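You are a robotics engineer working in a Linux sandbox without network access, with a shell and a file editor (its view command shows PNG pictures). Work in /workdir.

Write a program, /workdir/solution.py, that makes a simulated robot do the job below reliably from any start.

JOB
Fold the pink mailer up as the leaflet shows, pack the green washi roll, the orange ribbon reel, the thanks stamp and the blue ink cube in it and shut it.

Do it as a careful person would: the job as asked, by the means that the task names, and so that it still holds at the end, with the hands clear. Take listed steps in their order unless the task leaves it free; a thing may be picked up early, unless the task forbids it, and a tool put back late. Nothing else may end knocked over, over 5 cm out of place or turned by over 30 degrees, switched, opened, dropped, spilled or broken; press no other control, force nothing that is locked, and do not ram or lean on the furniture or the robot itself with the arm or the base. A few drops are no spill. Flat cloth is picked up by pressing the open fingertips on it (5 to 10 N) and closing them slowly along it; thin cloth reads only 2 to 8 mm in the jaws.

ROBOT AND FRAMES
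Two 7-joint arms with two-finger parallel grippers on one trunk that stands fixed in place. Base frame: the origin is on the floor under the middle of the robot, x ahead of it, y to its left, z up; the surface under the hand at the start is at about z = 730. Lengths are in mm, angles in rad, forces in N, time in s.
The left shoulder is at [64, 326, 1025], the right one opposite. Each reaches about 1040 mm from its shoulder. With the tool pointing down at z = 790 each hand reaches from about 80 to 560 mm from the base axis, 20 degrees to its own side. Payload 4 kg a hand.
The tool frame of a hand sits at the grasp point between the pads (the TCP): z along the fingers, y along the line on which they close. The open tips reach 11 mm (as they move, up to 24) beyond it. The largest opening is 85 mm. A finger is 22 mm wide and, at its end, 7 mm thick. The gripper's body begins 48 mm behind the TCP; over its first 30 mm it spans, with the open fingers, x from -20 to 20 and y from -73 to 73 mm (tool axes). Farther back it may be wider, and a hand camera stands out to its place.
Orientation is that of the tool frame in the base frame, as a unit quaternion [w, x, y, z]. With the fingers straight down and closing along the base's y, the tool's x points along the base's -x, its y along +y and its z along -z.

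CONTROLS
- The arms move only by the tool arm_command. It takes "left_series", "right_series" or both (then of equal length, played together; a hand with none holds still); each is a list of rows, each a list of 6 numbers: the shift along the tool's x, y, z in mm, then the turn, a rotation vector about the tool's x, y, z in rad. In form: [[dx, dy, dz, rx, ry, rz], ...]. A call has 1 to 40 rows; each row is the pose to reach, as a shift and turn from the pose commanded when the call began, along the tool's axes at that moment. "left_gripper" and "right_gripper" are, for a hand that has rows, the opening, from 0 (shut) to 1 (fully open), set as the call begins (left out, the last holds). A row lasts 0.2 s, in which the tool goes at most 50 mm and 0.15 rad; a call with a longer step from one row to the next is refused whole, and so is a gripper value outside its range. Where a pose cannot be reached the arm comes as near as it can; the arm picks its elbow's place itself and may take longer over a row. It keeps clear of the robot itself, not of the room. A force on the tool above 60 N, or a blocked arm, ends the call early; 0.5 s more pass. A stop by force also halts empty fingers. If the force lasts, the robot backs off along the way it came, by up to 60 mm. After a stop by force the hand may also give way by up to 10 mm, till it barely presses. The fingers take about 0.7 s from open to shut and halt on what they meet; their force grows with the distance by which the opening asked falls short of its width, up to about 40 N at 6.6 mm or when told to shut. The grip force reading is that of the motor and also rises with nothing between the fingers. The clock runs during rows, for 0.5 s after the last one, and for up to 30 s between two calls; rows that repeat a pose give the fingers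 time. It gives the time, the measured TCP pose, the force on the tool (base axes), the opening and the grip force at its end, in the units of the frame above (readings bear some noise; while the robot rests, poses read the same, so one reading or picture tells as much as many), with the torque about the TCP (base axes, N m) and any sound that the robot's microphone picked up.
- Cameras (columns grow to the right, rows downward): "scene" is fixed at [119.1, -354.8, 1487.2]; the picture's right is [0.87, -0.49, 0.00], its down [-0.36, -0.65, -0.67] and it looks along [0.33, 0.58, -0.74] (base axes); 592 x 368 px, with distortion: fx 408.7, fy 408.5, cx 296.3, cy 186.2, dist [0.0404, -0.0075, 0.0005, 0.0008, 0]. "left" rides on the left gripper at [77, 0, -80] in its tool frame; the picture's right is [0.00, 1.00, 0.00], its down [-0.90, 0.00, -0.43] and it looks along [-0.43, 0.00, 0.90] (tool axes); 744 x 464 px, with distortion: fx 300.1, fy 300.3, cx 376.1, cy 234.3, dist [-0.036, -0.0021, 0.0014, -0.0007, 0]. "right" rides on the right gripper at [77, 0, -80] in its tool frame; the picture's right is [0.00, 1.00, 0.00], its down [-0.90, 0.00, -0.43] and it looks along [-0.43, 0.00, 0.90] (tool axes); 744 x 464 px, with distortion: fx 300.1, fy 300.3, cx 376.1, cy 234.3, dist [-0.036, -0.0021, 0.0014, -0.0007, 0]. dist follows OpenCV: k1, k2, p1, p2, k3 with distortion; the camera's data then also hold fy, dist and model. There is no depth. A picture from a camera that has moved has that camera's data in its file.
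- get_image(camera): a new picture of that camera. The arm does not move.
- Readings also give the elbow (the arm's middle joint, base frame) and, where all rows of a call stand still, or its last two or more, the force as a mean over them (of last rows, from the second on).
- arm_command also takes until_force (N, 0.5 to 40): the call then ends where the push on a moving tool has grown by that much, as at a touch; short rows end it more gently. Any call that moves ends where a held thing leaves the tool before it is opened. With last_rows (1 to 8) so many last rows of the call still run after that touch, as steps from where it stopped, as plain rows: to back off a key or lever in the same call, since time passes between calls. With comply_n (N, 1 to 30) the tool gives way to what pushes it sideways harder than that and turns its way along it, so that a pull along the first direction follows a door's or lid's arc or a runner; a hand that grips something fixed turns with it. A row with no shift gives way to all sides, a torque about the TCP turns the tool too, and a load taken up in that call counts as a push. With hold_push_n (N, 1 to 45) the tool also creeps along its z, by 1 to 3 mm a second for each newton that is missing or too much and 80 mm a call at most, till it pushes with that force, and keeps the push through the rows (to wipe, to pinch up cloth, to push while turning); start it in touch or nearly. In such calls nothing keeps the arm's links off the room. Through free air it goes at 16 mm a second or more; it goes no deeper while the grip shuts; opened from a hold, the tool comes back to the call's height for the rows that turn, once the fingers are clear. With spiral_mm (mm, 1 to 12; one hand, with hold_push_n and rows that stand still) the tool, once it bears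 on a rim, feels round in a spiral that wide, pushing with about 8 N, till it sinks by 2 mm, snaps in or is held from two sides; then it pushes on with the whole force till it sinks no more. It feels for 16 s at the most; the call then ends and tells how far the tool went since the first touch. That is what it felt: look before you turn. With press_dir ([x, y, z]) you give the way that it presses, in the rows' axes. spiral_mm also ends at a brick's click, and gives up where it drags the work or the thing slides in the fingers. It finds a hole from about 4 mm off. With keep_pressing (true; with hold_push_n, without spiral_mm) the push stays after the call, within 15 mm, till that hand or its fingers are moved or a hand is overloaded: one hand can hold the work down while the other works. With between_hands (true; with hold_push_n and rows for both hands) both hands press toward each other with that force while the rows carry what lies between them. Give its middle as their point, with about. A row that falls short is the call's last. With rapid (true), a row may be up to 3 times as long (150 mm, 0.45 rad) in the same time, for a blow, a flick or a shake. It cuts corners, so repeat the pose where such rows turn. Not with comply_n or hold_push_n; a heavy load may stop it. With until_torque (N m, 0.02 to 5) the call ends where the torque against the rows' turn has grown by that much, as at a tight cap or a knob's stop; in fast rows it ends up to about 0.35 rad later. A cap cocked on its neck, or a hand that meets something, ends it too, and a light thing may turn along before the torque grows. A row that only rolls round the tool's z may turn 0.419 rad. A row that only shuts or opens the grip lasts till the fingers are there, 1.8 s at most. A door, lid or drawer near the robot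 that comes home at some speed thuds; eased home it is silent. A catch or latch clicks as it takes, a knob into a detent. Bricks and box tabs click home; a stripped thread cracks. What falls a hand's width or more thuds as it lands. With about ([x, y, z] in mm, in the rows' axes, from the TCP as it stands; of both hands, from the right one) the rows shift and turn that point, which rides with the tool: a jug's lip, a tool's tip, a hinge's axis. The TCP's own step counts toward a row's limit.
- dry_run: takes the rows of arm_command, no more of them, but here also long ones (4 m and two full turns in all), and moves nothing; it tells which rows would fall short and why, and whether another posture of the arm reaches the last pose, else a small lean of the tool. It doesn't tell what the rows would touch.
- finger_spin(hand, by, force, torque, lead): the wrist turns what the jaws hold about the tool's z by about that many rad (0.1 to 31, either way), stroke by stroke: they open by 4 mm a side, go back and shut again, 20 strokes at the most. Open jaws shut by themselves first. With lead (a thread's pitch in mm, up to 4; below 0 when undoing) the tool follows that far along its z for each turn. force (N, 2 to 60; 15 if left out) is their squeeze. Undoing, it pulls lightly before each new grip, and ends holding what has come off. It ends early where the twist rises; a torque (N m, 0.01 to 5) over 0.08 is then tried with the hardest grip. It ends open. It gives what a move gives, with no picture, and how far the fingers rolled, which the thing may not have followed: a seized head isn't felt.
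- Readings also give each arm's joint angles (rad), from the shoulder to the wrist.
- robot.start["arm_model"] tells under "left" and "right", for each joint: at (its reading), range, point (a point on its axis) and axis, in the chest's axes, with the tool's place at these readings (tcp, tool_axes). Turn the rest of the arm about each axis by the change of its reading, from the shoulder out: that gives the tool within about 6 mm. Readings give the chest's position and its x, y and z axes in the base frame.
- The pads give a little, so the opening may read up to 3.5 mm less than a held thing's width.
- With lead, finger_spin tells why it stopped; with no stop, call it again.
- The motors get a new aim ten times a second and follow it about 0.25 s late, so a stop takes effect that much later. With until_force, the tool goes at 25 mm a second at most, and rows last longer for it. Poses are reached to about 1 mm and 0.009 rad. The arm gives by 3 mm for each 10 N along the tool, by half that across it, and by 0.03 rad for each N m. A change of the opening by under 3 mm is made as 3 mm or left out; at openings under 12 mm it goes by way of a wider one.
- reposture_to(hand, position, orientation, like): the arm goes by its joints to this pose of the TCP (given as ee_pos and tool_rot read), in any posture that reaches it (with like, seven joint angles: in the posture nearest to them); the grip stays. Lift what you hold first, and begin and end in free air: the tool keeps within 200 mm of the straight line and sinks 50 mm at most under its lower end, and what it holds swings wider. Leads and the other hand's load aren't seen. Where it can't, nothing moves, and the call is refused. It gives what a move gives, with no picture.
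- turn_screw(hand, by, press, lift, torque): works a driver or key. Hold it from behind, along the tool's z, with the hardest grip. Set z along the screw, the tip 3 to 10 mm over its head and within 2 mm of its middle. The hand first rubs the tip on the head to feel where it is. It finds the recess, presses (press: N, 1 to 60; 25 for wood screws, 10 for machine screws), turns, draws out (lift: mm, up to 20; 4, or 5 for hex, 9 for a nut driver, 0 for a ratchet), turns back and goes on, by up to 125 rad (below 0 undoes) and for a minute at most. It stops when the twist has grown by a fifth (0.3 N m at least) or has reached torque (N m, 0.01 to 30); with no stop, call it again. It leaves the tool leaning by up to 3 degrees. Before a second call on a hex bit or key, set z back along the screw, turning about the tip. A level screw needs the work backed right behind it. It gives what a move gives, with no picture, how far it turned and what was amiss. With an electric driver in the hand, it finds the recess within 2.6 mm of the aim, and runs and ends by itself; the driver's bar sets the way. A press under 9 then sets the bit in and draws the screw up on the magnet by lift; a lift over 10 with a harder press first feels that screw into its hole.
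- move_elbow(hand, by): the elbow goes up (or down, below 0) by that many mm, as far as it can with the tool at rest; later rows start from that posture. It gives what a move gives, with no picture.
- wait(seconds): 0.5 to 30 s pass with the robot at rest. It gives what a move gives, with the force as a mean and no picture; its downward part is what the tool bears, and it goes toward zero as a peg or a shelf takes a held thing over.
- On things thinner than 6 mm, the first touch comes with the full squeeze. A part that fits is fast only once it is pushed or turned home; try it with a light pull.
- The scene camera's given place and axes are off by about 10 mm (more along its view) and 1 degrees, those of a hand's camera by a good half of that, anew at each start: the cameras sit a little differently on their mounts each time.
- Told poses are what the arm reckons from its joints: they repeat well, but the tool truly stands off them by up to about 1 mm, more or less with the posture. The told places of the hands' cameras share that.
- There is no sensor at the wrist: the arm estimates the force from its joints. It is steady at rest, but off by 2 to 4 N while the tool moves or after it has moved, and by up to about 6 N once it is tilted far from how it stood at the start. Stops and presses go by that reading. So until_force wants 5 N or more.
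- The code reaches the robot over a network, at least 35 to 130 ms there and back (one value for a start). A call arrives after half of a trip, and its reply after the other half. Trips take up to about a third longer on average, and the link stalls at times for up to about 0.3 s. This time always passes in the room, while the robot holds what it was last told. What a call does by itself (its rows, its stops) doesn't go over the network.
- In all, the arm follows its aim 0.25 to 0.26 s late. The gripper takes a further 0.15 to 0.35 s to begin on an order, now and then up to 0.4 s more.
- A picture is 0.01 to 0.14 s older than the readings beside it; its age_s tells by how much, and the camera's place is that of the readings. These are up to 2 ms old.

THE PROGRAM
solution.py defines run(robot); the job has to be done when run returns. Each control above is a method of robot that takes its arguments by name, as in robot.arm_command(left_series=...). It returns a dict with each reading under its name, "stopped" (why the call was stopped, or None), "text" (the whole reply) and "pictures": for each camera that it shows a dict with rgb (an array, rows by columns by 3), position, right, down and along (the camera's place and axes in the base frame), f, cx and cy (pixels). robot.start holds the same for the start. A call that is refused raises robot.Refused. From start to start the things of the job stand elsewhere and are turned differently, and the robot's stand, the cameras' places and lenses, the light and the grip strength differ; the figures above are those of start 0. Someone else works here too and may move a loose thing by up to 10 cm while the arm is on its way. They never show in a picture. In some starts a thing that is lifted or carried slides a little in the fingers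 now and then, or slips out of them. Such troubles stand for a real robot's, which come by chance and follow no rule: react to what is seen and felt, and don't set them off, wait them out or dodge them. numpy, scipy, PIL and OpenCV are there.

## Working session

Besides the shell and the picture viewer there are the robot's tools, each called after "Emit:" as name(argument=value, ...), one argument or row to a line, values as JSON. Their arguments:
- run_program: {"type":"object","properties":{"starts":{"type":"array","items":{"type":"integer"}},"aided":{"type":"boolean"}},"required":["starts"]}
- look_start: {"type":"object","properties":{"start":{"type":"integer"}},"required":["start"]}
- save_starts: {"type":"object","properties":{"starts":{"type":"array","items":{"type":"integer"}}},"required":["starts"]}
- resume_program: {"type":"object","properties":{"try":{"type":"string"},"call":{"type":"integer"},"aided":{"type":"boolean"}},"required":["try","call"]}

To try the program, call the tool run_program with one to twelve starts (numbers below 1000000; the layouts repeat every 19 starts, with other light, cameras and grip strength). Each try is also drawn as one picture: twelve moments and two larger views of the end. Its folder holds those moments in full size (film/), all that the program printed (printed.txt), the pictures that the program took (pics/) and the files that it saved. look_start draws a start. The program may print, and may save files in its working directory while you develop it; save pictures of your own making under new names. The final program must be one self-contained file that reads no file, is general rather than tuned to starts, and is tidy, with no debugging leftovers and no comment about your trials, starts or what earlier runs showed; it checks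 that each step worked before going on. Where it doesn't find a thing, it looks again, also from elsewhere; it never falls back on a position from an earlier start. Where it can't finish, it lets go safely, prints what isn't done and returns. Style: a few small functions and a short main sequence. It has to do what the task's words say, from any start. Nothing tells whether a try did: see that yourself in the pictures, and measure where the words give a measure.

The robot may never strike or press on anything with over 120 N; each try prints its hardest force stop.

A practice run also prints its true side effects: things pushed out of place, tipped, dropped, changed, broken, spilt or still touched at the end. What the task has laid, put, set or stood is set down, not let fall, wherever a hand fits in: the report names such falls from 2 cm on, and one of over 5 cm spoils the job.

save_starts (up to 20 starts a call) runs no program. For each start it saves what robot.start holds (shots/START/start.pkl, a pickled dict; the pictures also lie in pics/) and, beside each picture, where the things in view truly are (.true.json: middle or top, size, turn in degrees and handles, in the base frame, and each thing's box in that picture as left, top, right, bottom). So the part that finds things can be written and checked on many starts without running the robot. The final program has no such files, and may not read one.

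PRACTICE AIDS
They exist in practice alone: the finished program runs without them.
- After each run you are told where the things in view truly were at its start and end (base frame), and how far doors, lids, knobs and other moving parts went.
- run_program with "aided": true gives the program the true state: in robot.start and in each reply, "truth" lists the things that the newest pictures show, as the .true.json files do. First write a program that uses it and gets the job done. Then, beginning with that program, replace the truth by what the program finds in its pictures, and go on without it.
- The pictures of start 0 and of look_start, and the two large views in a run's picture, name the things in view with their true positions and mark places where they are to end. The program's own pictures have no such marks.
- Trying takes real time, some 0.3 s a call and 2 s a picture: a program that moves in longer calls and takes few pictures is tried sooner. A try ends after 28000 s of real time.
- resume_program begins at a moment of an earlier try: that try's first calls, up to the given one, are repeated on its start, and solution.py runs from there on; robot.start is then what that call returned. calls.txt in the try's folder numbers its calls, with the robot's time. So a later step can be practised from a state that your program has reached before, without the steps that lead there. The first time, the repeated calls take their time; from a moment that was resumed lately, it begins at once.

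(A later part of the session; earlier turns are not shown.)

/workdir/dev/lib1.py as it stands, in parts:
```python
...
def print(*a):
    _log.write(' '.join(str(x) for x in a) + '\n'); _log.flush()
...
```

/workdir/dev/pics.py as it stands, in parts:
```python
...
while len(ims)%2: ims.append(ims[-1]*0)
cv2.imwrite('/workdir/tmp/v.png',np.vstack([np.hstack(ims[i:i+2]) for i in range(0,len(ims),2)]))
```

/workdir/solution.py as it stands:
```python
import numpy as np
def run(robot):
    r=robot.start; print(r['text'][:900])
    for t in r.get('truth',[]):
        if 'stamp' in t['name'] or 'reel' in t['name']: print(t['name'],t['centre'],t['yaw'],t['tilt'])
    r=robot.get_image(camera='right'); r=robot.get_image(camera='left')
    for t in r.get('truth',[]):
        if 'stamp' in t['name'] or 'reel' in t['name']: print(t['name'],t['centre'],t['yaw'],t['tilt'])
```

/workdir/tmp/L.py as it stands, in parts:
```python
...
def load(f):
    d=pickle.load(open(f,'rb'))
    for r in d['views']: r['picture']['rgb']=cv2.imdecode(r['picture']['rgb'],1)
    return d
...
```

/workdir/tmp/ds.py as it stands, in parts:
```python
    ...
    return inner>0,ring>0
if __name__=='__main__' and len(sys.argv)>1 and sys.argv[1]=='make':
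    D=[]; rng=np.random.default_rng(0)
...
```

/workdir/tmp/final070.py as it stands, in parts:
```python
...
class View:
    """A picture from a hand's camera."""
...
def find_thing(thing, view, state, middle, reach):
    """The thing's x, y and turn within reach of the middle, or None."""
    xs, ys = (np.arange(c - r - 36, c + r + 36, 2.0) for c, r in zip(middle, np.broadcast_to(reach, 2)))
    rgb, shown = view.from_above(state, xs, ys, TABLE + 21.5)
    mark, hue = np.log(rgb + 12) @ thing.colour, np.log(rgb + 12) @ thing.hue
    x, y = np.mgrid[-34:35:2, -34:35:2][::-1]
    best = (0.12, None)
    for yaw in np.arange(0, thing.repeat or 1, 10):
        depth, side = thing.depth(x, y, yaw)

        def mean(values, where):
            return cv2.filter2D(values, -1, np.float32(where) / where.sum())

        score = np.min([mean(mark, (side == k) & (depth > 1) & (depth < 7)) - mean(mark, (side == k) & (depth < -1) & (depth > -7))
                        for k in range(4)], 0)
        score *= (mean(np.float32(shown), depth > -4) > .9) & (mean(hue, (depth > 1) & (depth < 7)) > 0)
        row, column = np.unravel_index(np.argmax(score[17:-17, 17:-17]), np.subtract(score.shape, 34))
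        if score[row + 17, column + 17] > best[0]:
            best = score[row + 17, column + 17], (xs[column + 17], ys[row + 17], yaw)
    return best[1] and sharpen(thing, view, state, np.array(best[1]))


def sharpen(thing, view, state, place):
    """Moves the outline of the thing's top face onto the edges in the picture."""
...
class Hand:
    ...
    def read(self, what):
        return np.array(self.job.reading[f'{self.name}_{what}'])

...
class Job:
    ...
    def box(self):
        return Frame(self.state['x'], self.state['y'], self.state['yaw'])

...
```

Emit:
resume_program(
  try="070_start1002",
  call=255,
  aided=true,
)

```text
start 1002: the program ran to its end; ended at 446 s after 2 calls; force stops 0; side effects: none; picture: runs/071_start1002/film.png
truly, at the start (base frame, mm): pink mailer middle [355.0, 267.0, 731.0], turned -81.0 degrees; green washi roll middle [432.0, -180.0, 743.0], turned -162.0 degrees; pink mailer inside top [359.0, 268.0, 733.0], turned -81.0 degrees; orange ribbon reel middle [482.0, -58.0, 743.0], turned -2.0 degrees; thanks stamp middle [514.0, -153.0, 743.0], turned 24.0 degrees; blue ink cube middle [400.0, -85.0, 743.0], turned 12.0 degrees; bamboo tray middle [457.0, -119.0, 737.0], turned 18.0 degrees; pink mailer back wall middle [450.0, 282.0, 731.0], turned to -0.0 degrees (shut 90.0, open 0.0); pink mailer lid middle [542.0, 296.0, 731.0], turned to 0.0 degrees (shut 90.0, open 0.0); pink mailer right back ear middle [468.0, 159.0, 731.0], turned to 0.0 degrees (shut 90.0, open 0.0); pink mailer right lid wing middle [561.0, 187.0, 731.0], turned to 0.0 degrees (shut 90.0, open 0.0); pink mailer right outer wall middle [375.0, 139.0, 731.0], turned to 0.0 degrees (shut 90.0, open 0.0); pink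 mailer tuck flap middle [632.0, 310.0, 731.0], turned to -0.0 degrees (shut 90.0, open 0.0); pink mailer left lid wing middle [527.0, 406.0, 731.0], turned to 0.0 degrees (shut 90.0, open 0.0); pink mailer left back ear middle [429.0, 404.0, 731.0], turned to 0.0 degrees (shut 90.0, open 0.0); pink mailer right wall top middle [381.0, 104.0, 731.0], turned to 0.0 degrees (shut 90.0, open 0.0)
truly, at the end (base frame, mm): pink mailer middle [465.0, 199.0, 731.0], turned -90.0 degrees; green washi roll middle [440.0, 249.0, 742.0], turned -163.0 degrees; pink mailer inside top [469.0, 199.0, 733.0], turned -90.0 degrees; orange ribbon reel middle [493.0, 223.0, 742.0], turned -2.0 degrees; thanks stamp middle [480.0, 162.0, 742.0], turned -1.0 degrees; blue ink cube middle [400.0, -85.0, 743.0], turned 12.0 degrees; pink mailer back wall middle [529.0, 199.0, 763.0], turned to 89.2 degrees (shut 90.0, open 0.0); pink mailer right inner wall middle [464.0, 108.0, 763.0], turned to 88.9 degrees (shut 90.0, open 0.0); pink mailer right wall top middle [464.0, 104.0, 794.0], turned to 90.5 degrees (shut 90.0, open 0.0); pink mailer right outer wall middle [464.0, 101.0, 763.0], turned to 89.6 degrees (shut 90.0, open 0.0); pink mailer right front ear middle [428.0, 105.0, 762.0], turned to 89.6 degrees (shut 90.0, open 0.0); pink mailer lid middle [529.0, 199.0, 857.0], turned to 1.3 degrees (shut 90.0, open 0.0); pink mailer front wall middle [400.0, 200.0, 763.0], turned to 89.2 degrees (shut 90.0, open 0.0); pink mailer right lid wing middle [528.0, 88.0, 858.0], turned to 0.4 degrees (shut 90.0, open 0.0); pink mailer left inner wall middle [465.0, 291.0, 764.0], turned to 89.8 degrees (shut 90.0, open 0.0); pink mailer left wall top middle [465.0, 295.0, 795.0], turned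 to 89.5 degrees (shut 90.0, open 0.0)
truly, parts that move: pink mailer back wall turns from 90 (shut) to 0 (open) degrees: -0 at the start, -0.1 to 89.2 on the way, 89.2 at the end; pink mailer lid turns from 90 (shut) to 0 (open) degrees: 0 at the start, 0 to 14.4 on the way, 1.3 at the end; pink mailer right back ear turns from 90 (shut) to 0 (open) degrees: 0 at the start, -1.3 to 136.9 on the way, 89.6 at the end; pink mailer right lid wing turns from 90 (shut) to 0 (open) degrees: 0 at the start, 0 to 0.6 on the way, 0.4 at the end; pink mailer right outer wall turns from 90 (shut) to 0 (open) degrees: 0 at the start, 0 to 90.5 on the way, 89.6 at the end; pink mailer tuck flap turns from 90 (shut) to 0 (open) degrees: -0 at the start, -0 to 1.4 on the way, 1.1 at the end; pink mailer left lid wing turns from 90 (shut) to 0 (open) degrees: 0 at the start, 0 to 0.7 on the way, 0.4 at the end; pink mailer left back ear turns from 90 (shut) to 0 (open) degrees: 0 at the start, -1.3 to 135.9 on the way, 89.6 at the end
clock: 446.1
left_ee_pos: [430.6, 380.9, 941.2]
left_tool_rot: [0.083, -0.021, 0.966, -0.242]
left_ft_force: [0.4, -0.2, 0.9]
left_ft_torque: [0.28, -0.14, -0.04]
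left_gripper_width: 0.0
left_grasp_force: 32.6
left_joint angles: [0.045, 0.41, 0.803, 1.991, -0.824, 1.239, -2.005]
left_elbow: [232.0, 329.0, 1409.0]
right_ee_pos: [488.6, 166.1, 785.7]
right_tool_rot: [0.156, 0.001, 0.988, -0.001]
right_ft_force: [-1.3, 0.0, 0.4]
right_ft_torque: [-0.14, -0.08, 0.11]
right_gripper_width: 26.1
right_grasp_force: 0.0
right_joint angles: [1.002, 0.958, 0.047, 1.246, 0.316, 0.785, 1.955]
right_elbow: [249.9, -43.0, 1266.2]
right joints allow a turn about the tool's z of: [5.934, -1.396]
chest position: [-0.0, 0.1, 1024.7]
chest axes: [[1.0, 0.0, 0.0], [0.0, 1.0, 0.0], [0.0, 0.0, 1.0]]
orange ribbon reel [493.0, 223.0, 742.0] -2.0 0
thanks stamp [480.0, 162.0, 742.0] -1.0 0
orange ribbon reel [493.0, 223.0, 742.0] -2.0 0
thanks stamp [480.0, 162.0, 742.0] -1.0 0
```

```bash
cd /workdir && cp tmp/final070.py solution.py; cat > tmp/absent.py <<'E'
import sys,glob,pickle,cv2,numpy as np
from multiprocessing import Pool
sys.path.insert(0,'/workdir/tmp'); import final070 as S
src=open('/workdir/tmp/final070.py').read()
exec(src.replace("best = (0.12, None)","best = (0.0, None)").replace("return best[1] and sharpen(thing, view, state, np.array(best[1]))","return best"),S.__dict__)
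def one(f):
    r=pickle.load(open(f,'rb'))
    if r['kind']!='thing': return []
    rec=r['views'][-1]; pic={**rec['picture'],'rgb':cv2.imdecode(rec['picture']['rgb'],1)}
    st=r['after']; v=S.View('right',pic,rec['reading'],st); out=[]
    p=rec['reading']['right_ee_pos']; box=np.array([st['x'],st['y']])
    post=abs(p[0]-box[0]+60)<15 and abs(p[1]-box[1]+30)<15 and p[2]>850
    if not post and p[2]<980: return []
    for th in S.THINGS:
        t=np.array(r['things'][th.name]['centre'][:2]); inside=np.abs(t-box).max()<90
        if post: sc,pl=S.find_thing(th,v,st,box,(50,80))
        else: sc,pl=S.find_thing(th,v,st,r['middle'],r['reach'])
        err=np.linalg.norm(np.array(pl[:2])-t) if pl else -1
        out.append(('post' if post else 'seek',th.name.split()[-1],bool(inside),round(float(sc),2),round(err),f.split('runs/')[1]))
    return out
if __name__=='__main__':
    R=sum(Pool(8).map(one,sorted(glob.glob('/workdir/runs/067_*/look_[23]*.pkl'))),[])
    for kind in ('post','seek'):
      for n in ('roll','reel','stamp','cube'):
        for inside in (True,False):
            L=[x for x in R if x[:3]==(kind,n,inside)]
            good=[x[3] for x in L if 0<=x[4]<8]; bad=sorted([(x[3],x[5]) for x in L if not 0<=x[4]<8])[::-1]
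            print(kind,n,'in' if inside else 'out',len(L),'right:',len(good),(min(good),max(good)) if good else '','wrong top',bad[:2])
E
python tmp/absent.py
```

```text
post roll in 14 right: 14 (0.26, 0.4) wrong top []
post roll out 26 right: 0  wrong top [(0.2, '067_start417/look_219.pkl'), (0.18, '067_start417/look_235.pkl')]
post reel in 30 right: 30 (0.37, 0.49) wrong top []
post reel out 10 right: 0  wrong top [(0.02, '067_start409/look_259.pkl'), (0.0, '067_start436/look_244.pkl')]
post stamp in 32 right: 32 (0.35, 0.48) wrong top []
post stamp out 8 right: 0  wrong top [(0.2, '067_start417/look_251.pkl'), (0.19, '067_start417/look_235.pkl')]
post cube in 24 right: 24 (0.25, 0.41) wrong top []
post cube out 16 right: 0  wrong top [(0.02, '067_start407/look_230.pkl'), (0.02, '067_start402/look_221.pkl')]
seek roll in 4 right: 0  wrong top [(0.02, '067_start409/look_262.pkl'), (0.01, '067_start417/look_254.pkl')]
seek roll out 40 right: 40 (0.2, 0.34) wrong top []
seek reel in 20 right: 0  wrong top [(0.09, '067_start406/look_233.pkl'), (0.08, '067_start436/look_263.pkl')]
seek reel out 24 right: 24 (0.27, 0.38) wrong top []
seek stamp in 22 right: 0  wrong top [(0.1, '067_start413/look_237.pkl'), (0.1, '067_start413/look_221.pkl')]
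seek stamp out 22 right: 22 (0.17, 0.37) wrong top []
seek cube in 14 right: 0  wrong top [(0.09, '067_start436/look_279.pkl'), (0.07, '067_start411/look_257.pkl')]
seek cube out 30 right: 30 (0.28, 0.6) wrong top []
```

```bash
cd /workdir && ls && wc -l src/*.py && cat src/f_pack.py
```

```text
dev
mk.py
pics
runs
shots
solution.py
src
start0
tmp
  151 src/a_geom.py
  152 src/b_see.py
   64 src/c_things.py
  180 src/d_hands.py
  337 src/e_fold.py
   89 src/f_pack.py
  107 src/g_shut.py
   29 src/h_run.py
  116 src/z_dev.py
 1225 total
# ---------------------------------------------------------------- packing

def bring_near(job):
    """Draws the box to where the right hand reaches all of it."""
    draw_box(job, Frame(465, 200))
    leave_side(job, -1)
    job.look()
    return abs(job.state['yaw']) < 10


def seek(job, thing):
    """Looks down on the table from one place after another until the thing is seen."""
    for x, y in ((400, -150), (400, -300), (500, -60), (330, 0), (400, 130)):
        job.right.go(Frame(x, y)((0, 0, 270), 180, pitch=-15), jaws=85)
        place = find_thing(thing, job.right.view(), job.state, (x + 20, y), (210, 260))
        if place is not None:
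            return place
    return None


def grasp_pose(thing, place):
    """The grasp that is nearest to the heading in the box, among those that the right arm reaches with ease."""
    turns = place[2] + np.arange(-360, 361, thing.repeat) if thing.repeat else np.arange(-120, 181, 30)
    poses = [Frame(*place[:2], turn - 180)((0, -thing.offset, 10), 180, width=thing.grip, pitch=thing.pitch)
             for turn in turns if -130 <= turn <= 208]
    return min(poses, key=lambda pose: abs(pose[3] - 180)
               + 10 * max(abs(np.linalg.norm(pose[:3] - 333 * axes(pose)[:, 2] - RIGHT_SHOULDER) - 470) - 195, 0))


def is_elsewhere(job, thing, spot, play):
    """Whether a new picture shows the thing off this spot."""
    place = find_thing(thing, job.right.view(), job.state, spot[:2], 44)
    return place is not None and np.linalg.norm(place[:2] - spot[:2]) > play


def has_hold(hand, thing):
    return abs(hand.read('gripper_width') - thing.grip + 1) < 5


def pick_up(job, thing):
    """Finds the thing, looks again from close above it and between the open jaws, and grasps it."""
    hand, place = job.right, seek(job, thing)
    if place is not None:
        hand.go(raised(grasp_pose(thing, place), 110), jaws=thing.opening)
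        place = find_thing(thing, hand.view(), job.state, place[:2], 20)
    if place is None:
        return False
    pose = grasp_pose(thing, place)
    touched = hand.go(raised(pose, 45), pose, step=5, until_force=8)
    if (not touched or hand.aim[2] < pose[2] + 4) and not is_elsewhere(job, thing, place, 18):
        hand.go(jaws=thing.grip - 8, still=3)
        if has_hold(hand, thing):
            hand.taken_from = hand.aim
            return True
        hand.go(jaws=thing.opening, still=2)
    hand.rise()
    return False


def pack(job, thing):
    """Carries a thing low over the table to the box, lifts it over the wall and sets it down in its place."""
    hand, box, (u, v) = job.right, job.box, thing.slot
    gate = box((-35, -165, 46), 180, pitch=thing.pitch)
    if not pick_up(job, thing):
        return False
    hand.go(raised(hand.aim, 46), gate)
    if has_hold(hand, thing):
        hand.go(raised(gate, 80), raised(gate, 88), box((-30, v - thing.offset, 88), 180, pitch=thing.pitch))
    if not has_hold(hand, thing):
        hand.taken_from = None
        hand.rise(140)
        return False
    if not hand.lower(box((u, v - thing.offset, 9), 180, width=thing.grip, pitch=thing.pitch)):
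        raise Blocked('something is in the way')
    hand.let_go()
    hand.go(box((-60, -30, 130), 180), jaws=85)
    astray = is_elsewhere(job, thing, box.origin + box.turn @ (u, v, 0), 11)
    hand.go(raised(gate, 130))
    return not astray


def pack_all(job):
    """Packs the things in their order. One that cannot be had in two tries waits until the others have made room."""
    for thing in list(job.unpacked):
        if any(pack(job, thing) for _ in range(2)):
            job.unpacked.remove(thing)
    return not job.unpacked
```

```bash
cd /workdir && cat src/c_things.py src/h_run.py src/z_dev.py
```

```text
# ---------------------------------------------------------------- seeing the things

class Thing:
    """A thing to pack: its top face, its contrast to the ground, its hue, how it is gripped and where it goes."""

    def __init__(self, name, half, repeat, colour, hue, grip, offset, slot):
        self.name, self.half, self.repeat, self.colour, self.hue = name, np.array(half, float), repeat, np.float32(colour), np.float32(hue)
        self.grip, self.offset, self.slot = grip, offset, slot
        self.opening, self.pitch = grip + (11 if offset else 24), 18 if slot[0] > 0 else 0

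    def depth(self, x, y, yaw):
        """How far points lie inside the top face's rim, and along which of its four sides."""
        a, b = x * cos(yaw) + y * sin(yaw), y * cos(yaw) - x * sin(yaw)
        along, across = self.half[0] - np.abs(a), self.half[1] - np.abs(b)
        side = np.where(along < across, a > 0, 2 + (b > 0))
        return (np.minimum(along, across) if self.repeat else self.half[0] - np.hypot(x, y)), side


THINGS = [Thing('green washi roll', (24, 24), 0, (-.6, 1.2, -.6), (0, 1, -1), 13, 17.5, (-27, 49)),
          Thing('orange ribbon reel', (22.5, 22.5), 0, (.75, 0, -.75), (0, 1, -1), 50, 0, (31, 24)),
          Thing('thanks stamp', (25, 17), 180, (-.23, .69, 0), (1, 0, -1), 34, 0, (31, -34)),
          Thing('blue ink cube', (20, 20), 90, (-.45, -.3, .75), (-1, 0, 1), 40, 0, (-29, -24))]


def find_thing(thing, view, state, middle, reach):
    """The thing's x, y and turn within reach of the middle, or None."""
    xs, ys = (np.arange(c - r - 36, c + r + 36, 2.0) for c, r in zip(middle, np.broadcast_to(reach, 2)))
    rgb, shown = view.from_above(state, xs, ys, TABLE + 21.5)
    mark, hue = np.log(rgb + 12) @ thing.colour, np.log(rgb + 12) @ thing.hue
    x, y = np.mgrid[-34:35:2, -34:35:2][::-1]
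    best = (0.12, None)
    for yaw in np.arange(0, thing.repeat or 1, 10):
        depth, side = thing.depth(x, y, yaw)

        def mean(values, where):
            return cv2.filter2D(values, -1, np.float32(where) / where.sum())

        score = np.min([mean(mark, (side == k) & (depth > 1) & (depth < 7)) - mean(mark, (side == k) & (depth < -1) & (depth > -7))
                        for k in range(4)], 0)
        score *= (mean(np.float32(shown), depth > -4) > .9) & (mean(hue, (depth > 1) & (depth < 7)) > 0)
        row, column = np.unravel_index(np.argmax(score[17:-17, 17:-17]), np.subtract(score.shape, 34))
        if score[row + 17, column + 17] > best[0]:
            best = score[row + 17, column + 17], (xs[column + 17], ys[row + 17], yaw)
    return best[1] and sharpen(thing, view, state, np.array(best[1]))


def sharpen(thing, view, state, place):
    """Moves the outline of the thing's top face onto the edges in the picture."""
    steps = np.arange(-40, 40.1, 0.8)
    rgb, _ = view.from_above(state, place[0] + steps, place[1] + steps, TABLE + 21.5)
    slope = np.gradient(rgb @ thing.colour)[::-1]
    toward = view.camera(state)[0] - [*place[:2], TABLE]
    x, y = np.meshgrid(steps, steps)

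    def fit(change):
        depth, _ = thing.depth(x - change[0], y - change[1], place[2] + change[2])
        inward = np.gradient(depth / 0.8)[::-1]
        facing = np.clip(1 + 3 * (inward[0] * toward[0] + inward[1] * toward[1]) / toward[2], .25, 1)
        return -np.sum(np.exp(-depth ** 2 / 3) * facing * (slope[0] * inward[0] + slope[1] * inward[1]))

    return place + minimize(fit, np.zeros(3), method='Nelder-Mead',
                            options={'initial_simplex': np.r_[[[0, 0, 0]], np.diag([2, 2, 5])], 'xatol': .1, 'fatol': 5}).x


# ---------------------------------------------------------------- the job

STEPS = [('find the blank', survey),
         ('lift the front wall', lift_front),
         ('fold the front wall', crease_front),
         ('lift the back wall', lift_back),
         ('fold the back wall', crease_back),
         *[(f'fold a {HAND[side]} ear', fold_ear, side, end) for side in (-1, 1) for end in (-1, 1)],
         *[(f'{what} the {HAND[side]} wall', step, side) for side in (1, -1) for what, step in (('bend', lift_inner), ('lift', lift_outer))],
         ('lock the right wall', lock_right),
         ('lock the left wall', lock_left),
         ('bring the box near', bring_near),
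         ('pack the things', pack_all),
         ('fold the left wing', crease_wing, 1),
         ('fold the tuck flap', crease_tuck),
         ('fold the right wing', crease_wing, -1),
         ('tuck the flap in', tuck_in),
         ('press the lid shut', press_lid)]


def run(robot):
    job = Job(robot)
    for number, (_, *step) in enumerate(STEPS):
        if not job.manage(*step):
            job.withdraw()
            print('Not done:', '; '.join(what for what, *_ in STEPS[number:]))
            print('Not packed:', ', '.join(thing.name for thing in job.unpacked) or 'nothing')
            return
    print('The mailer is folded, packed and shut.')


# ================================================================ DEV OVERLAY (not part of the final program)
import pickle, traceback, time as _time
np.set_printoptions(precision=1, suppress=True, linewidth=200)
_log = open('log.txt', 'w')
def LOG(*a): _log.write(' '.join(str(x) for x in a) + '\n'); _log.flush()
TN = {'front wall': 'front', 'back wall': 'back', 'lid': 'lid', 'tuck flap': 'tuck'}
for _s in HANDS:
    TN.update({f'{_s} front ear': f'{_s}_front_ear', f'{_s} back ear': f'{_s}_back_ear', f'{_s} outer wall': f'{_s}_outer', f'{_s} wall top': f'{_s}_top', f'{_s} inner wall': f'{_s}_inner', f'{_s} lid wing': f'{_s}_wing'})
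def SHORT(k):
    p = k.split('_')
    return {'front': 'F', 'back': 'B'}.get(k, k) if len(p) == 1 else p[0][0].upper() + (p[1][0].upper() + 'e' if len(p) == 3 else p[1][0])
class Spy:
    def __init__(s, robot): s.r = robot; s.Refused = robot.Refused; s.start = robot.start; s.n = RESUME['call'] if RESUME else 0; s.T = {}; s.things = {}; s.prev = {}; s.fresh = set(); s.take(robot.start); s.pics = []
    def take(s, r):
        s.fresh = set()
        for t in r.get('truth', []):
            n = t['name'].replace('pink mailer ', '')
            if n == 'pink mailer': s.T.update(x=t['centre'][0], y=t['centre'][1], yaw=(t['yaw'] + 90 + 180) % 360 - 180, z=t['centre'][2], tilt=t['tilt'])
            elif n in TN: s.T[TN[n]] = t['now']; s.fresh.add(TN[n])
            else: s.things[n] = t
    def __getattr__(s, name):
        def call(**kw):
            s.n += 1
            try: r = getattr(s.r, name)(**kw)
            except s.Refused as e: LOG('REFUSED', name, e); raise
            s.take(r); return r
        return call
Frame.local = lambda self, point: (point - self.origin) @ self.turn
_f = lambda v: ','.join(f'{x:.0f}' for x in v)
def changes(job):
    s = job.robot; out = ''
    if 'x' in s.T: out += f"| box({_f(job.box.local(np.array([s.T['x'], s.T['y'], s.T['z']])))}) y{s.T['yaw'] - job.state['yaw']:.0f}" + (f" t{s.T['tilt']}" if s.T['tilt'] else '') + ' '
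    for k in TN.values():
        if k in s.T and abs(s.T[k] - s.prev.get(k, 0)) > 1.5: out += f'{SHORT(k)}={s.T[k]:.0f} '; s.prev[k] = s.T[k]
    for th in THINGS:
        t = s.things.get(th.name)
        if t and np.linalg.norm(np.subtract(t['centre'], s.prev.get(th.name, t['centre']))) > 2: out += f"{th.name.split()[-1]}({_f(job.box.local(np.array(t['centre'], float)))};{t['yaw']:.0f},t{t['tilt']}) "; s.prev[th.name] = t['centre']
        if t: s.prev.setdefault(th.name, t['centre'])
    return out
_send = Hand.send
def send(self, rows, options):
    job = self.job; want = rows[-1]
    try: return _send(self, rows, options)
    finally:
        r = job.reading; B = job.box; q = self.pose()
        extra = [l for l in r['text'].split('\n') if not l.startswith(('left_', 'right_', 'chest', 'clock', 'stops so far')) and 'joints allow' not in l]
        LOG(f"  {job.robot.n} t{r['clock']:.0f} {self.name[0]}({_f(B.local(q[:3]))};{q[3]:.0f}) e({_f((q[:3] - want[:3]) @ B.turn)}) F({_f(self.read('ft_force') @ B.turn)})"
            + (f" H({_f(o.read('ft_force') @ B.turn)})" if (o := job.hands[-self.side]).read('ft_force')[2] > 12 else '') + (f" w{self.read('gripper_width'):.0f}" if self.read('gripper_width') > 1.5 else ''), changes(job), *[('!! ' + x.replace('the commanded pose is now the measured one', 'cmd=meas')) for x in extra])
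Hand.send = send
_view = Hand.view
def view(self):
    v = _view(self); s = self.job.robot
    v.rec = dict(hand=self.name, picture={**v.picture, 'rgb': cv2.imencode('.png', v.picture['rgb'])[1]}, call=s.n, fresh=set(s.fresh),
                 reading={k: x for k, x in self.job.reading.items() if k.startswith(('left_', 'right_'))})
    s.pics.append(v.rec); return v
Hand.view = view
def keep(job, kind, **d):
    s = job.robot; pickle.dump(dict(kind=kind, tag=job.tag, views=s.pics, after=dict(job.state), truth=dict(s.T), things=dict(s.things), **d), open(f'look_{s.n:03d}.pkl', 'wb')); s.pics = []
def judge(job, named, got):
    s = job.robot; st = job.state; T = s.T
    out = f"LOOK {s.n} n={got} at({st['x']:.1f},{st['y']:.1f},{st['yaw']:.1f}) " + ' '.join(f'{SHORT(k)}={st[k]:.0f}' for k in named)
    if 'x' in T:
        out += f" err({st['x'] - T['x']:.1f},{st['y'] - T['y']:.1f},{st['yaw'] - T['yaw']:.1f}) " + ' '.join(f'{SHORT(k)}{st[k] - T[k]:+.0f}' for k in TN.values() if k in T and any(k in p['fresh'] for p in job.recs) and abs(st[k] - T[k]) > (4 if k in named else 8))
        if FIX:
            if np.hypot(st['x'] - T['x'], st['y'] - T['y']) > 3.5 or abs(st['yaw'] - T['yaw']) > 2: st.update({k: float(T[k]) for k in ('x', 'y', 'yaw')}); out += ' FIXED-POSE'
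            for k in TN.values():
                if k in T and abs(st[k] - T[k]) > (8 if k in named else 15) and any(k in p['fresh'] for p in job.recs): st[k] = float(T[k]); out += ' FIXED-' + SHORT(k)
    LOG(out)
_refine = refine; AGREE = [0]
def refine(*a): AGREE[0] = _refine(*a); return AGREE[0]
_look = Job.look
def look(self, expected=(), slack=4):
    before = dict(self.state)
    try: _look(self, expected, slack)
    finally: self.recs = self.robot.pics; keep(self, 'look', before=before, expected=dict(expected), slack=slack); judge(self, dict(expected), AGREE[0])
Job.look = look
_find = find_thing
def find_thing(thing, v, state, middle, reach):
    p = _find(thing, v, state, middle, reach); t = JOB.robot.things.get(thing.name)
    keep(JOB, 'thing', name=thing.name, middle=middle, reach=reach, found=p)
    LOG(f'FIND {JOB.robot.n}', thing.name, p, ('err ' + _f([p[0] - t['centre'][0], p[1] - t['centre'][1], ((p[2] - t['yaw'] + 45) % 90 - 45) * (thing.repeat > 0)])) if t and p is not None else '')
    return p
def run(robot):
    global JOB
    job = JOB = Job(Spy(robot)); first = 0; t0 = _time.time()
    if RESUME:
        first = RESUME['step']; job.state = RESUME['state']; job.robot.T = {**RESUME['truth'], **job.robot.T}; job.reading = {**RESUME['reading'], **{k: v for k, v in robot.start.items() if k != 'text'}, 'text': ''}
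        for h, a, u in zip(job.hands.values(), RESUME['aims'], RESUME['unsure']): h.aim, h.unsure = np.array(a), u
    marks = open('marks.txt', 'w')
    for number, (what, step, *details) in enumerate(STEPS):
        if number < first or number in SKIP: continue
        if number > LAST: break
        job.tag = what
        marks.write(repr(dict(step=number, what=what, call=job.robot.n, state={k: float(v) for k, v in job.state.items()}, truth=job.robot.T, aims=[h.aim.tolist() for h in job.hands.values()], unsure=[bool(h.unsure) for h in job.hands.values()],
                              reading={k: np.array(v).tolist() for k, v in job.reading.items() if k.startswith(('left_', 'right_', 'clock'))})) + '\n'); marks.flush()
        tries = [0]
        def wrapped(job, *d):
            tries[0] += 1
            if tries[0] > TRIES: raise SystemExit
            LOG(f"STEP {number} {what} try {tries[0]} t={job.reading['clock']:.0f} real={_time.time() - t0:.0f}")
            try: ok = step(job, *d)
            except Blocked as e: LOG('BLOCKED', e); raise
            if step is survey: job.recs = job.robot.pics; keep(job, 'survey'); LOG('mounts', np.array([job.state[k] for k in mount('left') + mount('right')])); judge(job, {}, ok)
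            if not ok: LOG('FAILED', what)
            return ok
        try: ok = job.manage(wrapped, *details)
        except SystemExit: ok = False
        except Exception: LOG(traceback.format_exc()); print('CRASH', what); return
        if tries[0] > 1: print(f'{number} {what}: {tries[0]} tries')
        if not ok: LOG('GAVE UP', what); print('GAVE UP', what); return
    LOG(f"END t={job.reading['clock']:.0f} real={_time.time() - t0:.0f}"); print('END')
_init = Job.__init__
def init(self, robot): _init(self, robot); self.found_at = 420
Job.__init__ = init
```

```bash
cd /workdir && cat src/d_hands.py src/g_shut.py
```

```text
# ---------------------------------------------------------------- the hands

def raised(pose, height):
    """The pose moved straight up to at least this height over the table."""
    return np.r_[pose[:2], max(pose[2], TABLE + height), pose[3:]]


def shifted(pose, shift):
    return pose + np.r_[shift, 0, 0, 0]


def rows_through(start, poses, step, turn):
    """Rows from the start through the poses, none of them longer than step or turn."""
    rows = [start]
    for pose in poses:
        change = pose - rows[-1]
        count = max((np.linalg.norm(change[:3]) + .42 * np.linalg.norm(change[4:])) / step, np.linalg.norm(change[3:]) / turn, 1)
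        rows += list(np.linspace(rows[-1], pose, int(np.ceil(count - 1e-6)) + 1)[1:])
    return rows[1:]


class Hand:
    """One arm. aim is the pose that it was last told; it is unsure after the arm has given way."""

    def __init__(self, job, side):
        self.job, self.side, self.name = job, side, HAND[side]
        self.aim, self.unsure, self.taken_from = np.zeros(6), False, None

    def read(self, what):
        return np.array(self.job.reading[f'{self.name}_{what}'])

    def pose(self):
        return pose_of(self.read('ee_pos'), tool_axes(self.job.reading, self.name), self.aim[3])

    def view(self):
        picture = self.job.robot.get_image(camera=self.name)['pictures'][self.name]
        return View(self.name, picture, self.job.reading, self.job.state)

    def unfold(self, pose, like):
        """Brings the arm into a posture near these joint angles."""
        self.job.reading = self.job.robot.reposture_to(hand=self.name, position=tcp(pose).tolist(), like=like,
                                                       orientation=np.roll(Rotation.from_matrix(axes(pose)).as_quat(), 1).tolist())
        self.aim = pose

    def send(self, rows, options):
        """Plays up to 40 rows. Returns how many of them are dealt with, or None if the hand has stopped at a touch."""
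        start, tool = tcp(self.aim), axes(self.aim)
        series = [[*(tcp(row) - start) @ tool, *Rotation.from_matrix(tool.T @ axes(row)).as_rotvec()] for row in rows]
        if 'press_dir' in options:
            options = {**options, 'press_dir': (options['press_dir'] @ tool).tolist()}
        reply = self.job.reading = self.job.robot.arm_command(**{self.name + '_series': np.array(series).tolist()}, **options)
        self.job.clicks += reply['text'].count('click')
        cut = re.search(r'(?:stopped in|arm can:) row (\d+)', reply['text'])
        self.aim, self.unsure = rows[-1], self.unsure or bool(cut) or 'hold_push_n' in options
        if reply['stopped']:
            for hand in self.job.hands.values():
                hand.aim, hand.unsure = hand.pose(), True
            if 'held thing left' in reply['stopped']:
                return int(cut[1]) - 1
            if 'until_force' in options and 'passed its limit' not in reply['stopped']:
                return None
            raise Blocked(reply['stopped'])
        if cut or 'hold_push_n' in options:
            self.aim = shifted(self.pose(), -self.read('ft_force') / [2, 2, 3])
        return int(cut[1]) if cut else len(rows)

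    def go(self, *poses, jaws=None, step=40, turn=7.5, still=0, **options):
        """Takes the hand through the poses. Returns whether it has stopped at a touch."""
        poses = poses or [self.aim]
        rows = rows_through(self.aim, poses, step, turn) + [poses[-1]] * still
        if jaws is not None:
            options[self.name + '_gripper'] = jaws / 85
        cuts = done = 0
        while rows and cuts < 4 and (done := self.send(rows[:40], options)) is not None:
            cuts += done < len(rows[:40])
            rows = rows_through(self.aim, rows[done:], step, turn)
        if done is not None and 'hold_push_n' not in options and np.linalg.norm(self.aim[:3] - poses[-1][:3]) > 30:
            raise Blocked('out of reach')
        miss, high = np.linalg.norm(self.pose()[:3] - self.aim[:3]), self.aim[2] > TABLE + 70
        if np.linalg.norm(self.read('ft_force')) < 5 and (self.unsure and (high or jaws is None) or miss > 3.5 and high):
            self.aim, self.unsure = self.pose(), False
        return done is None

    def rise(self, height=110, jaws=None):
        self.go(raised(self.aim, height), jaws=jaws)

    def pinch(self, least, most, *poses):
        """Shuts the jaws and checks the width of what they hold."""
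        self.go(*poses, jaws=0, still=2)
        if not least <= self.read('gripper_width') <= most:
            raise Blocked('not gripped')

    def lower(self, pose):
        """Lowers what the hand holds until it stands. Returns whether that is at the pose."""
        self.go(raised(self.aim, 88), shifted(pose, -82 * axes(pose)[:, 2]), shifted(pose, 26 * Z))
        self.go(shifted(pose, -7 * Z), step=4, until_force=6)
        return self.aim[2] < pose[2] + 10

    def let_go(self):
        self.taken_from = None
        self.go(jaws=min(self.read('gripper_width') + 8, 85), still=2)
        self.go(shifted(self.aim, -90 * axes(self.aim)[:, 2]))

    def holds_down(self, pose):
        return self.read('ft_force')[2] > 12 and np.linalg.norm(self.pose()[:2] - pose[:2]) < 15

    def hold_down(self, pose, force=25, back=0.2, jaws=0):
        """Presses the card onto the table. The push is turned back against the hand's lean, so that it does not shove."""
        if not self.holds_down(pose):
            self.go(raised(pose, 130), jaws=jaws)
            self.go(raised(pose, 30), pose)
            self.go(still=5, hold_push_n=force, keep_pressing=True, press_dir=rot([pose[5], -pose[4], 0], back) @ -Z)


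class Job:
    """The robot, its newest readings and what is known of the mailer and the cameras."""

    def __init__(self, robot):
        self.robot, self.reading, self.clicks, self.attempt = robot, robot.start, 0, 0
        self.found_at, self.unpacked = None, list(THINGS)
        self.state = dict.fromkeys([*list(PANELS)[1:], *mount('left'), *mount('right')], 0.0)
        self.state.update(x=430.0, y=200.0, yaw=0.0)
        self.hands = {side: Hand(self, side) for side in HAND}
        self.left, self.right = self.hands[1], self.hands[-1]

    @property
    def box(self):
        return Frame(self.state['x'], self.state['y'], self.state['yaw'])

    def moved_to(self, frame):
        self.state.update(x=frame.origin[0], y=frame.origin[1], yaw=frame.yaw)

    def lookout(self, side, height=190):
        """A pose beside the mailer from which the hand's camera sees all of it."""
        return Frame(self.state['x'], self.state['y'])((-30, side * 170, height), 180, (0, side * 28), pitch=10)

    def stand_by(self, side, height=190):
        """Lifts a hand off and takes it to its lookout."""
        self.hands[side].rise()
        self.hands[side].go(self.lookout(side, height))

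    def look(self, expected=(), slack=4):
        """Fits the mailer's place and creases to new pictures. expected holds the angles of those just bent."""
        self.state.update(expected)
        expected_state = dict(self.state)
        spread = {**dict.fromkeys(dict(expected), 12), 'x': slack, 'y': slack, 'yaw': slack / 2}
        views = [hand.view() for hand in self.hands.values()]
        search(self.state, views, spread)
        if sum(refine(self.state, views, {**dict.fromkeys(list(PANELS)[1:], 1.5), **spread}, expected_state)) < 70:
            self.state.update(expected_state)
            raise Blocked('the mailer is not seen')

    def withdraw(self):
        """Lets go of everything and draws both hands back."""
        for hand in sorted(self.hands.values(), key=lambda h: h.read('ft_force')[2] > 12):
            with suppress(Blocked):
                if hand.taken_from is not None:
                    hand.lower(hand.taken_from)
                    hand.let_go()
            with suppress(Blocked):
                if hand.read('gripper_width') > 1.5:
                    hand.go(jaws=min(hand.read('gripper_width') + 15, 85))
                hand.go(shifted(hand.aim, -50 * axes(hand.aim)[:, 2]))
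        for side in (-1, 1, -1):
            with suppress(Blocked):
                self.stand_by(side, 210 + 20 * self.attempt)

    def manage(self, step, *details):
        """Tries a step until it has worked, four times at the most."""
        for self.attempt in range(4):
            try:
                if step(self, *details):
                    return True
            except (Blocked, self.robot.Refused):
                self.withdraw()
                with suppress(Blocked):
                    self.look(slack=10)
        return False


# ---------------------------------------------------------------- shutting the lid

def on_lid(state, far, lean=None):
    """u and z of the lid's mid-plane at this distance from its crease."""
    lean = lid_lean(state) if lean is None else lean
    return np.array([64 + 63 * cos(state['back']) - far * sin(lean), 1.5 + 63 * sin(state['back']) + far * cos(lean)])


def lid_lean(state):
    return state['back'] + state['lid'] - 90


def crease_wing(job, side):
    """Sweeps a wing in front of the lid and pinches it flat against it, so that it springs back to a right angle."""
    grip_side(job, -side)
    leave_side(job, side)
    box, hand, name, crease = job.box, job.hands[side], HAND[side] + '_wing', on_lid(job.state, 40)[0]

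    def jaws_at(u, v, width):
        """u and v place the inner corner of the front finger, from the wing's crease."""
        return box((crease + u + width / 2, side * (v + 8), 98), 90 * side, (0, side * 50), width)

    hand.go(jaws_at(-60, 180, 44), jaws_at(25, 175, 44), jaws_at(25, 125, 44), jaws=44)
    hand.go(*[jaws_at(8 * cos(a) - 40 * sin(a), 89 + 40 * cos(a), 44) for a in range(0, 91, 15)], step=15)
    hand.go(jaws_at(-38, 70, 44), step=10)
    hand.go(jaws_at(-33, 50, 40), jaws=40, step=10)
    for jaws in (30, 20, 10, 0):
        hand.go(jaws_at(4 - max(jaws, 6), 50, max(jaws, 6)), jaws=jaws, still=2)
    for jaws in (20, 44, 78):
        hand.go(jaws_at(6 - jaws, 50, jaws), jaws=jaws, still=2)
    hand.go(jaws_at(-72, 160, 78), job.lookout(1) if side > 0 else side_lookout(box))
    job.look({name: 92})
    return job.state[name] > 75


def side_lookout(box):
    """A lookout for the right hand with its camera turned to the right."""
    return box((-60, -170, 230), -110, (-5, -25))


def crease_tuck(job):
    """Pinches the tuck flap from the side and twists it forward."""
    grip_side(job, 1)
    leave_side(job, -1)
    box, hand, (u, z), lean = job.box, job.right, on_lid(job.state, 125), lid_lean(job.state)

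    def grip(a, back=0):
        return box.tilted(box((u, -48 - back * sin(62), z + 26 + back * cos(62)), -90, (0, -62)), u, z, -lean - a)

    now = job.state['tuck']
    hand.go(box((-30, -170, 270), -90, (0, -30)), grip(now, 80), grip(now), jaws=51)
    hand.pinch(1.5, 6)
    hand.go(*[grip(a) for a in (*np.linspace(now, 105, 12), *np.linspace(95, 55, 5))])
    hand.go(jaws=34)
    hand.go(grip(55, 70), side_lookout(box))
    job.look({'tuck': 53, 'lid': 8})
    return job.state['tuck'] > 35


def tuck_in(job):
    """Squeezes lid and tuck flap into a V between the open jaws and carries the flap in behind the front wall."""
    leave_side(job, 1)
    box, left, right, lean = job.box, job.left, job.right, lid_lean(job.state)

    def backstop(behind, z):
        return box((75 + behind, 10, z), 0, (0, 32), 60, 30)

    def straddle(point, tilt, finger, jaws=37):
        """The pose with the inner corner of the front (1) or rear (-1) fingertip at the point."""
        return box.tilted(box((point[0], 0, point[1]), -90, (0, -36), jaws, corner=(11, finger * jaws / 2)), *point, tilt)

    def at_tuck(lid, tuck, far, tilt):
        along, out = np.array([-sin(lid + tuck), cos(lid + tuck)]), np.array([cos(lid + tuck), sin(lid + tuck)])
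        return straddle(on_lid(job.state, 125, lid) + far * along + 1.5 * (out - [cos(lid), sin(lid)]), tilt - lid, 1)

    def at_lid(lid, far, tilt, jaws=37):
        return straddle(on_lid(job.state, far, lid) + 1.5 * np.array([cos(lid), sin(lid)]), tilt, -1, jaws)

    left.go(box((-20, 220, 150), 150, (0, 20)), box((110, 220, 110), 20, (20, 10)), backstop(30, 56), backstop(8, 34), backstop(0, 34), jaws=60)
    right.go(box((-10, -170, 260), -90, (0, -36)), at_tuck(lean, 20, 70, 8), at_tuck(lean, 35, 42, 8), jaws=37)
    right.go(*[at_tuck(lean, *way) for way in ((50, 41, 8), (65, 39, 8), (80, 37, 11), (95, 36, 20), (110, 36, 29), (124, 36, 36))], step=15)
    right.go(*[at_tuck(a, 124, 36, 36) for a in np.linspace(lean + 3, 69, 16)], step=15)
    right.go(at_lid(73, 94, -24), at_lid(80, 103, -10), step=15)
    right.go(at_lid(80, 103, -10), at_lid(80, 103, -5, 57), jaws=57, step=6, still=1)
    right.go(at_lid(90, 103, -5, 57), step=5, until_force=12)
    right.go(shifted(right.aim, 40 * Z), box((-80, -40, 170), -90, (0, -36)), side_lookout(box))
    left.go(backstop(20, 56), backstop(20, 146), box((100, 200, 190), 30, (10, 20)), job.lookout(1))
    job.state.update(x=box.origin[0] - 12, tuck=90, left_wing=94, right_wing=94)
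    job.look({'lid': 88}, slack=10)
    return job.state['lid'] > 68


def press_lid(job):
    """Presses the lid's front edge home."""
    box, hand = job.box, job.right

    def tips(z):
        return box((-45, 0, z), -110, (0, -15))

    hand.go(tips(140), tips(100), jaws=0)
    hand.go(tips(58), step=4, until_force=12)
    home = hand.pose()[2] < TABLE + 72
    hand.go(tips(110), side_lookout(box))
    job.look({'lid': 90})
    return home and job.state['lid'] > 81
```

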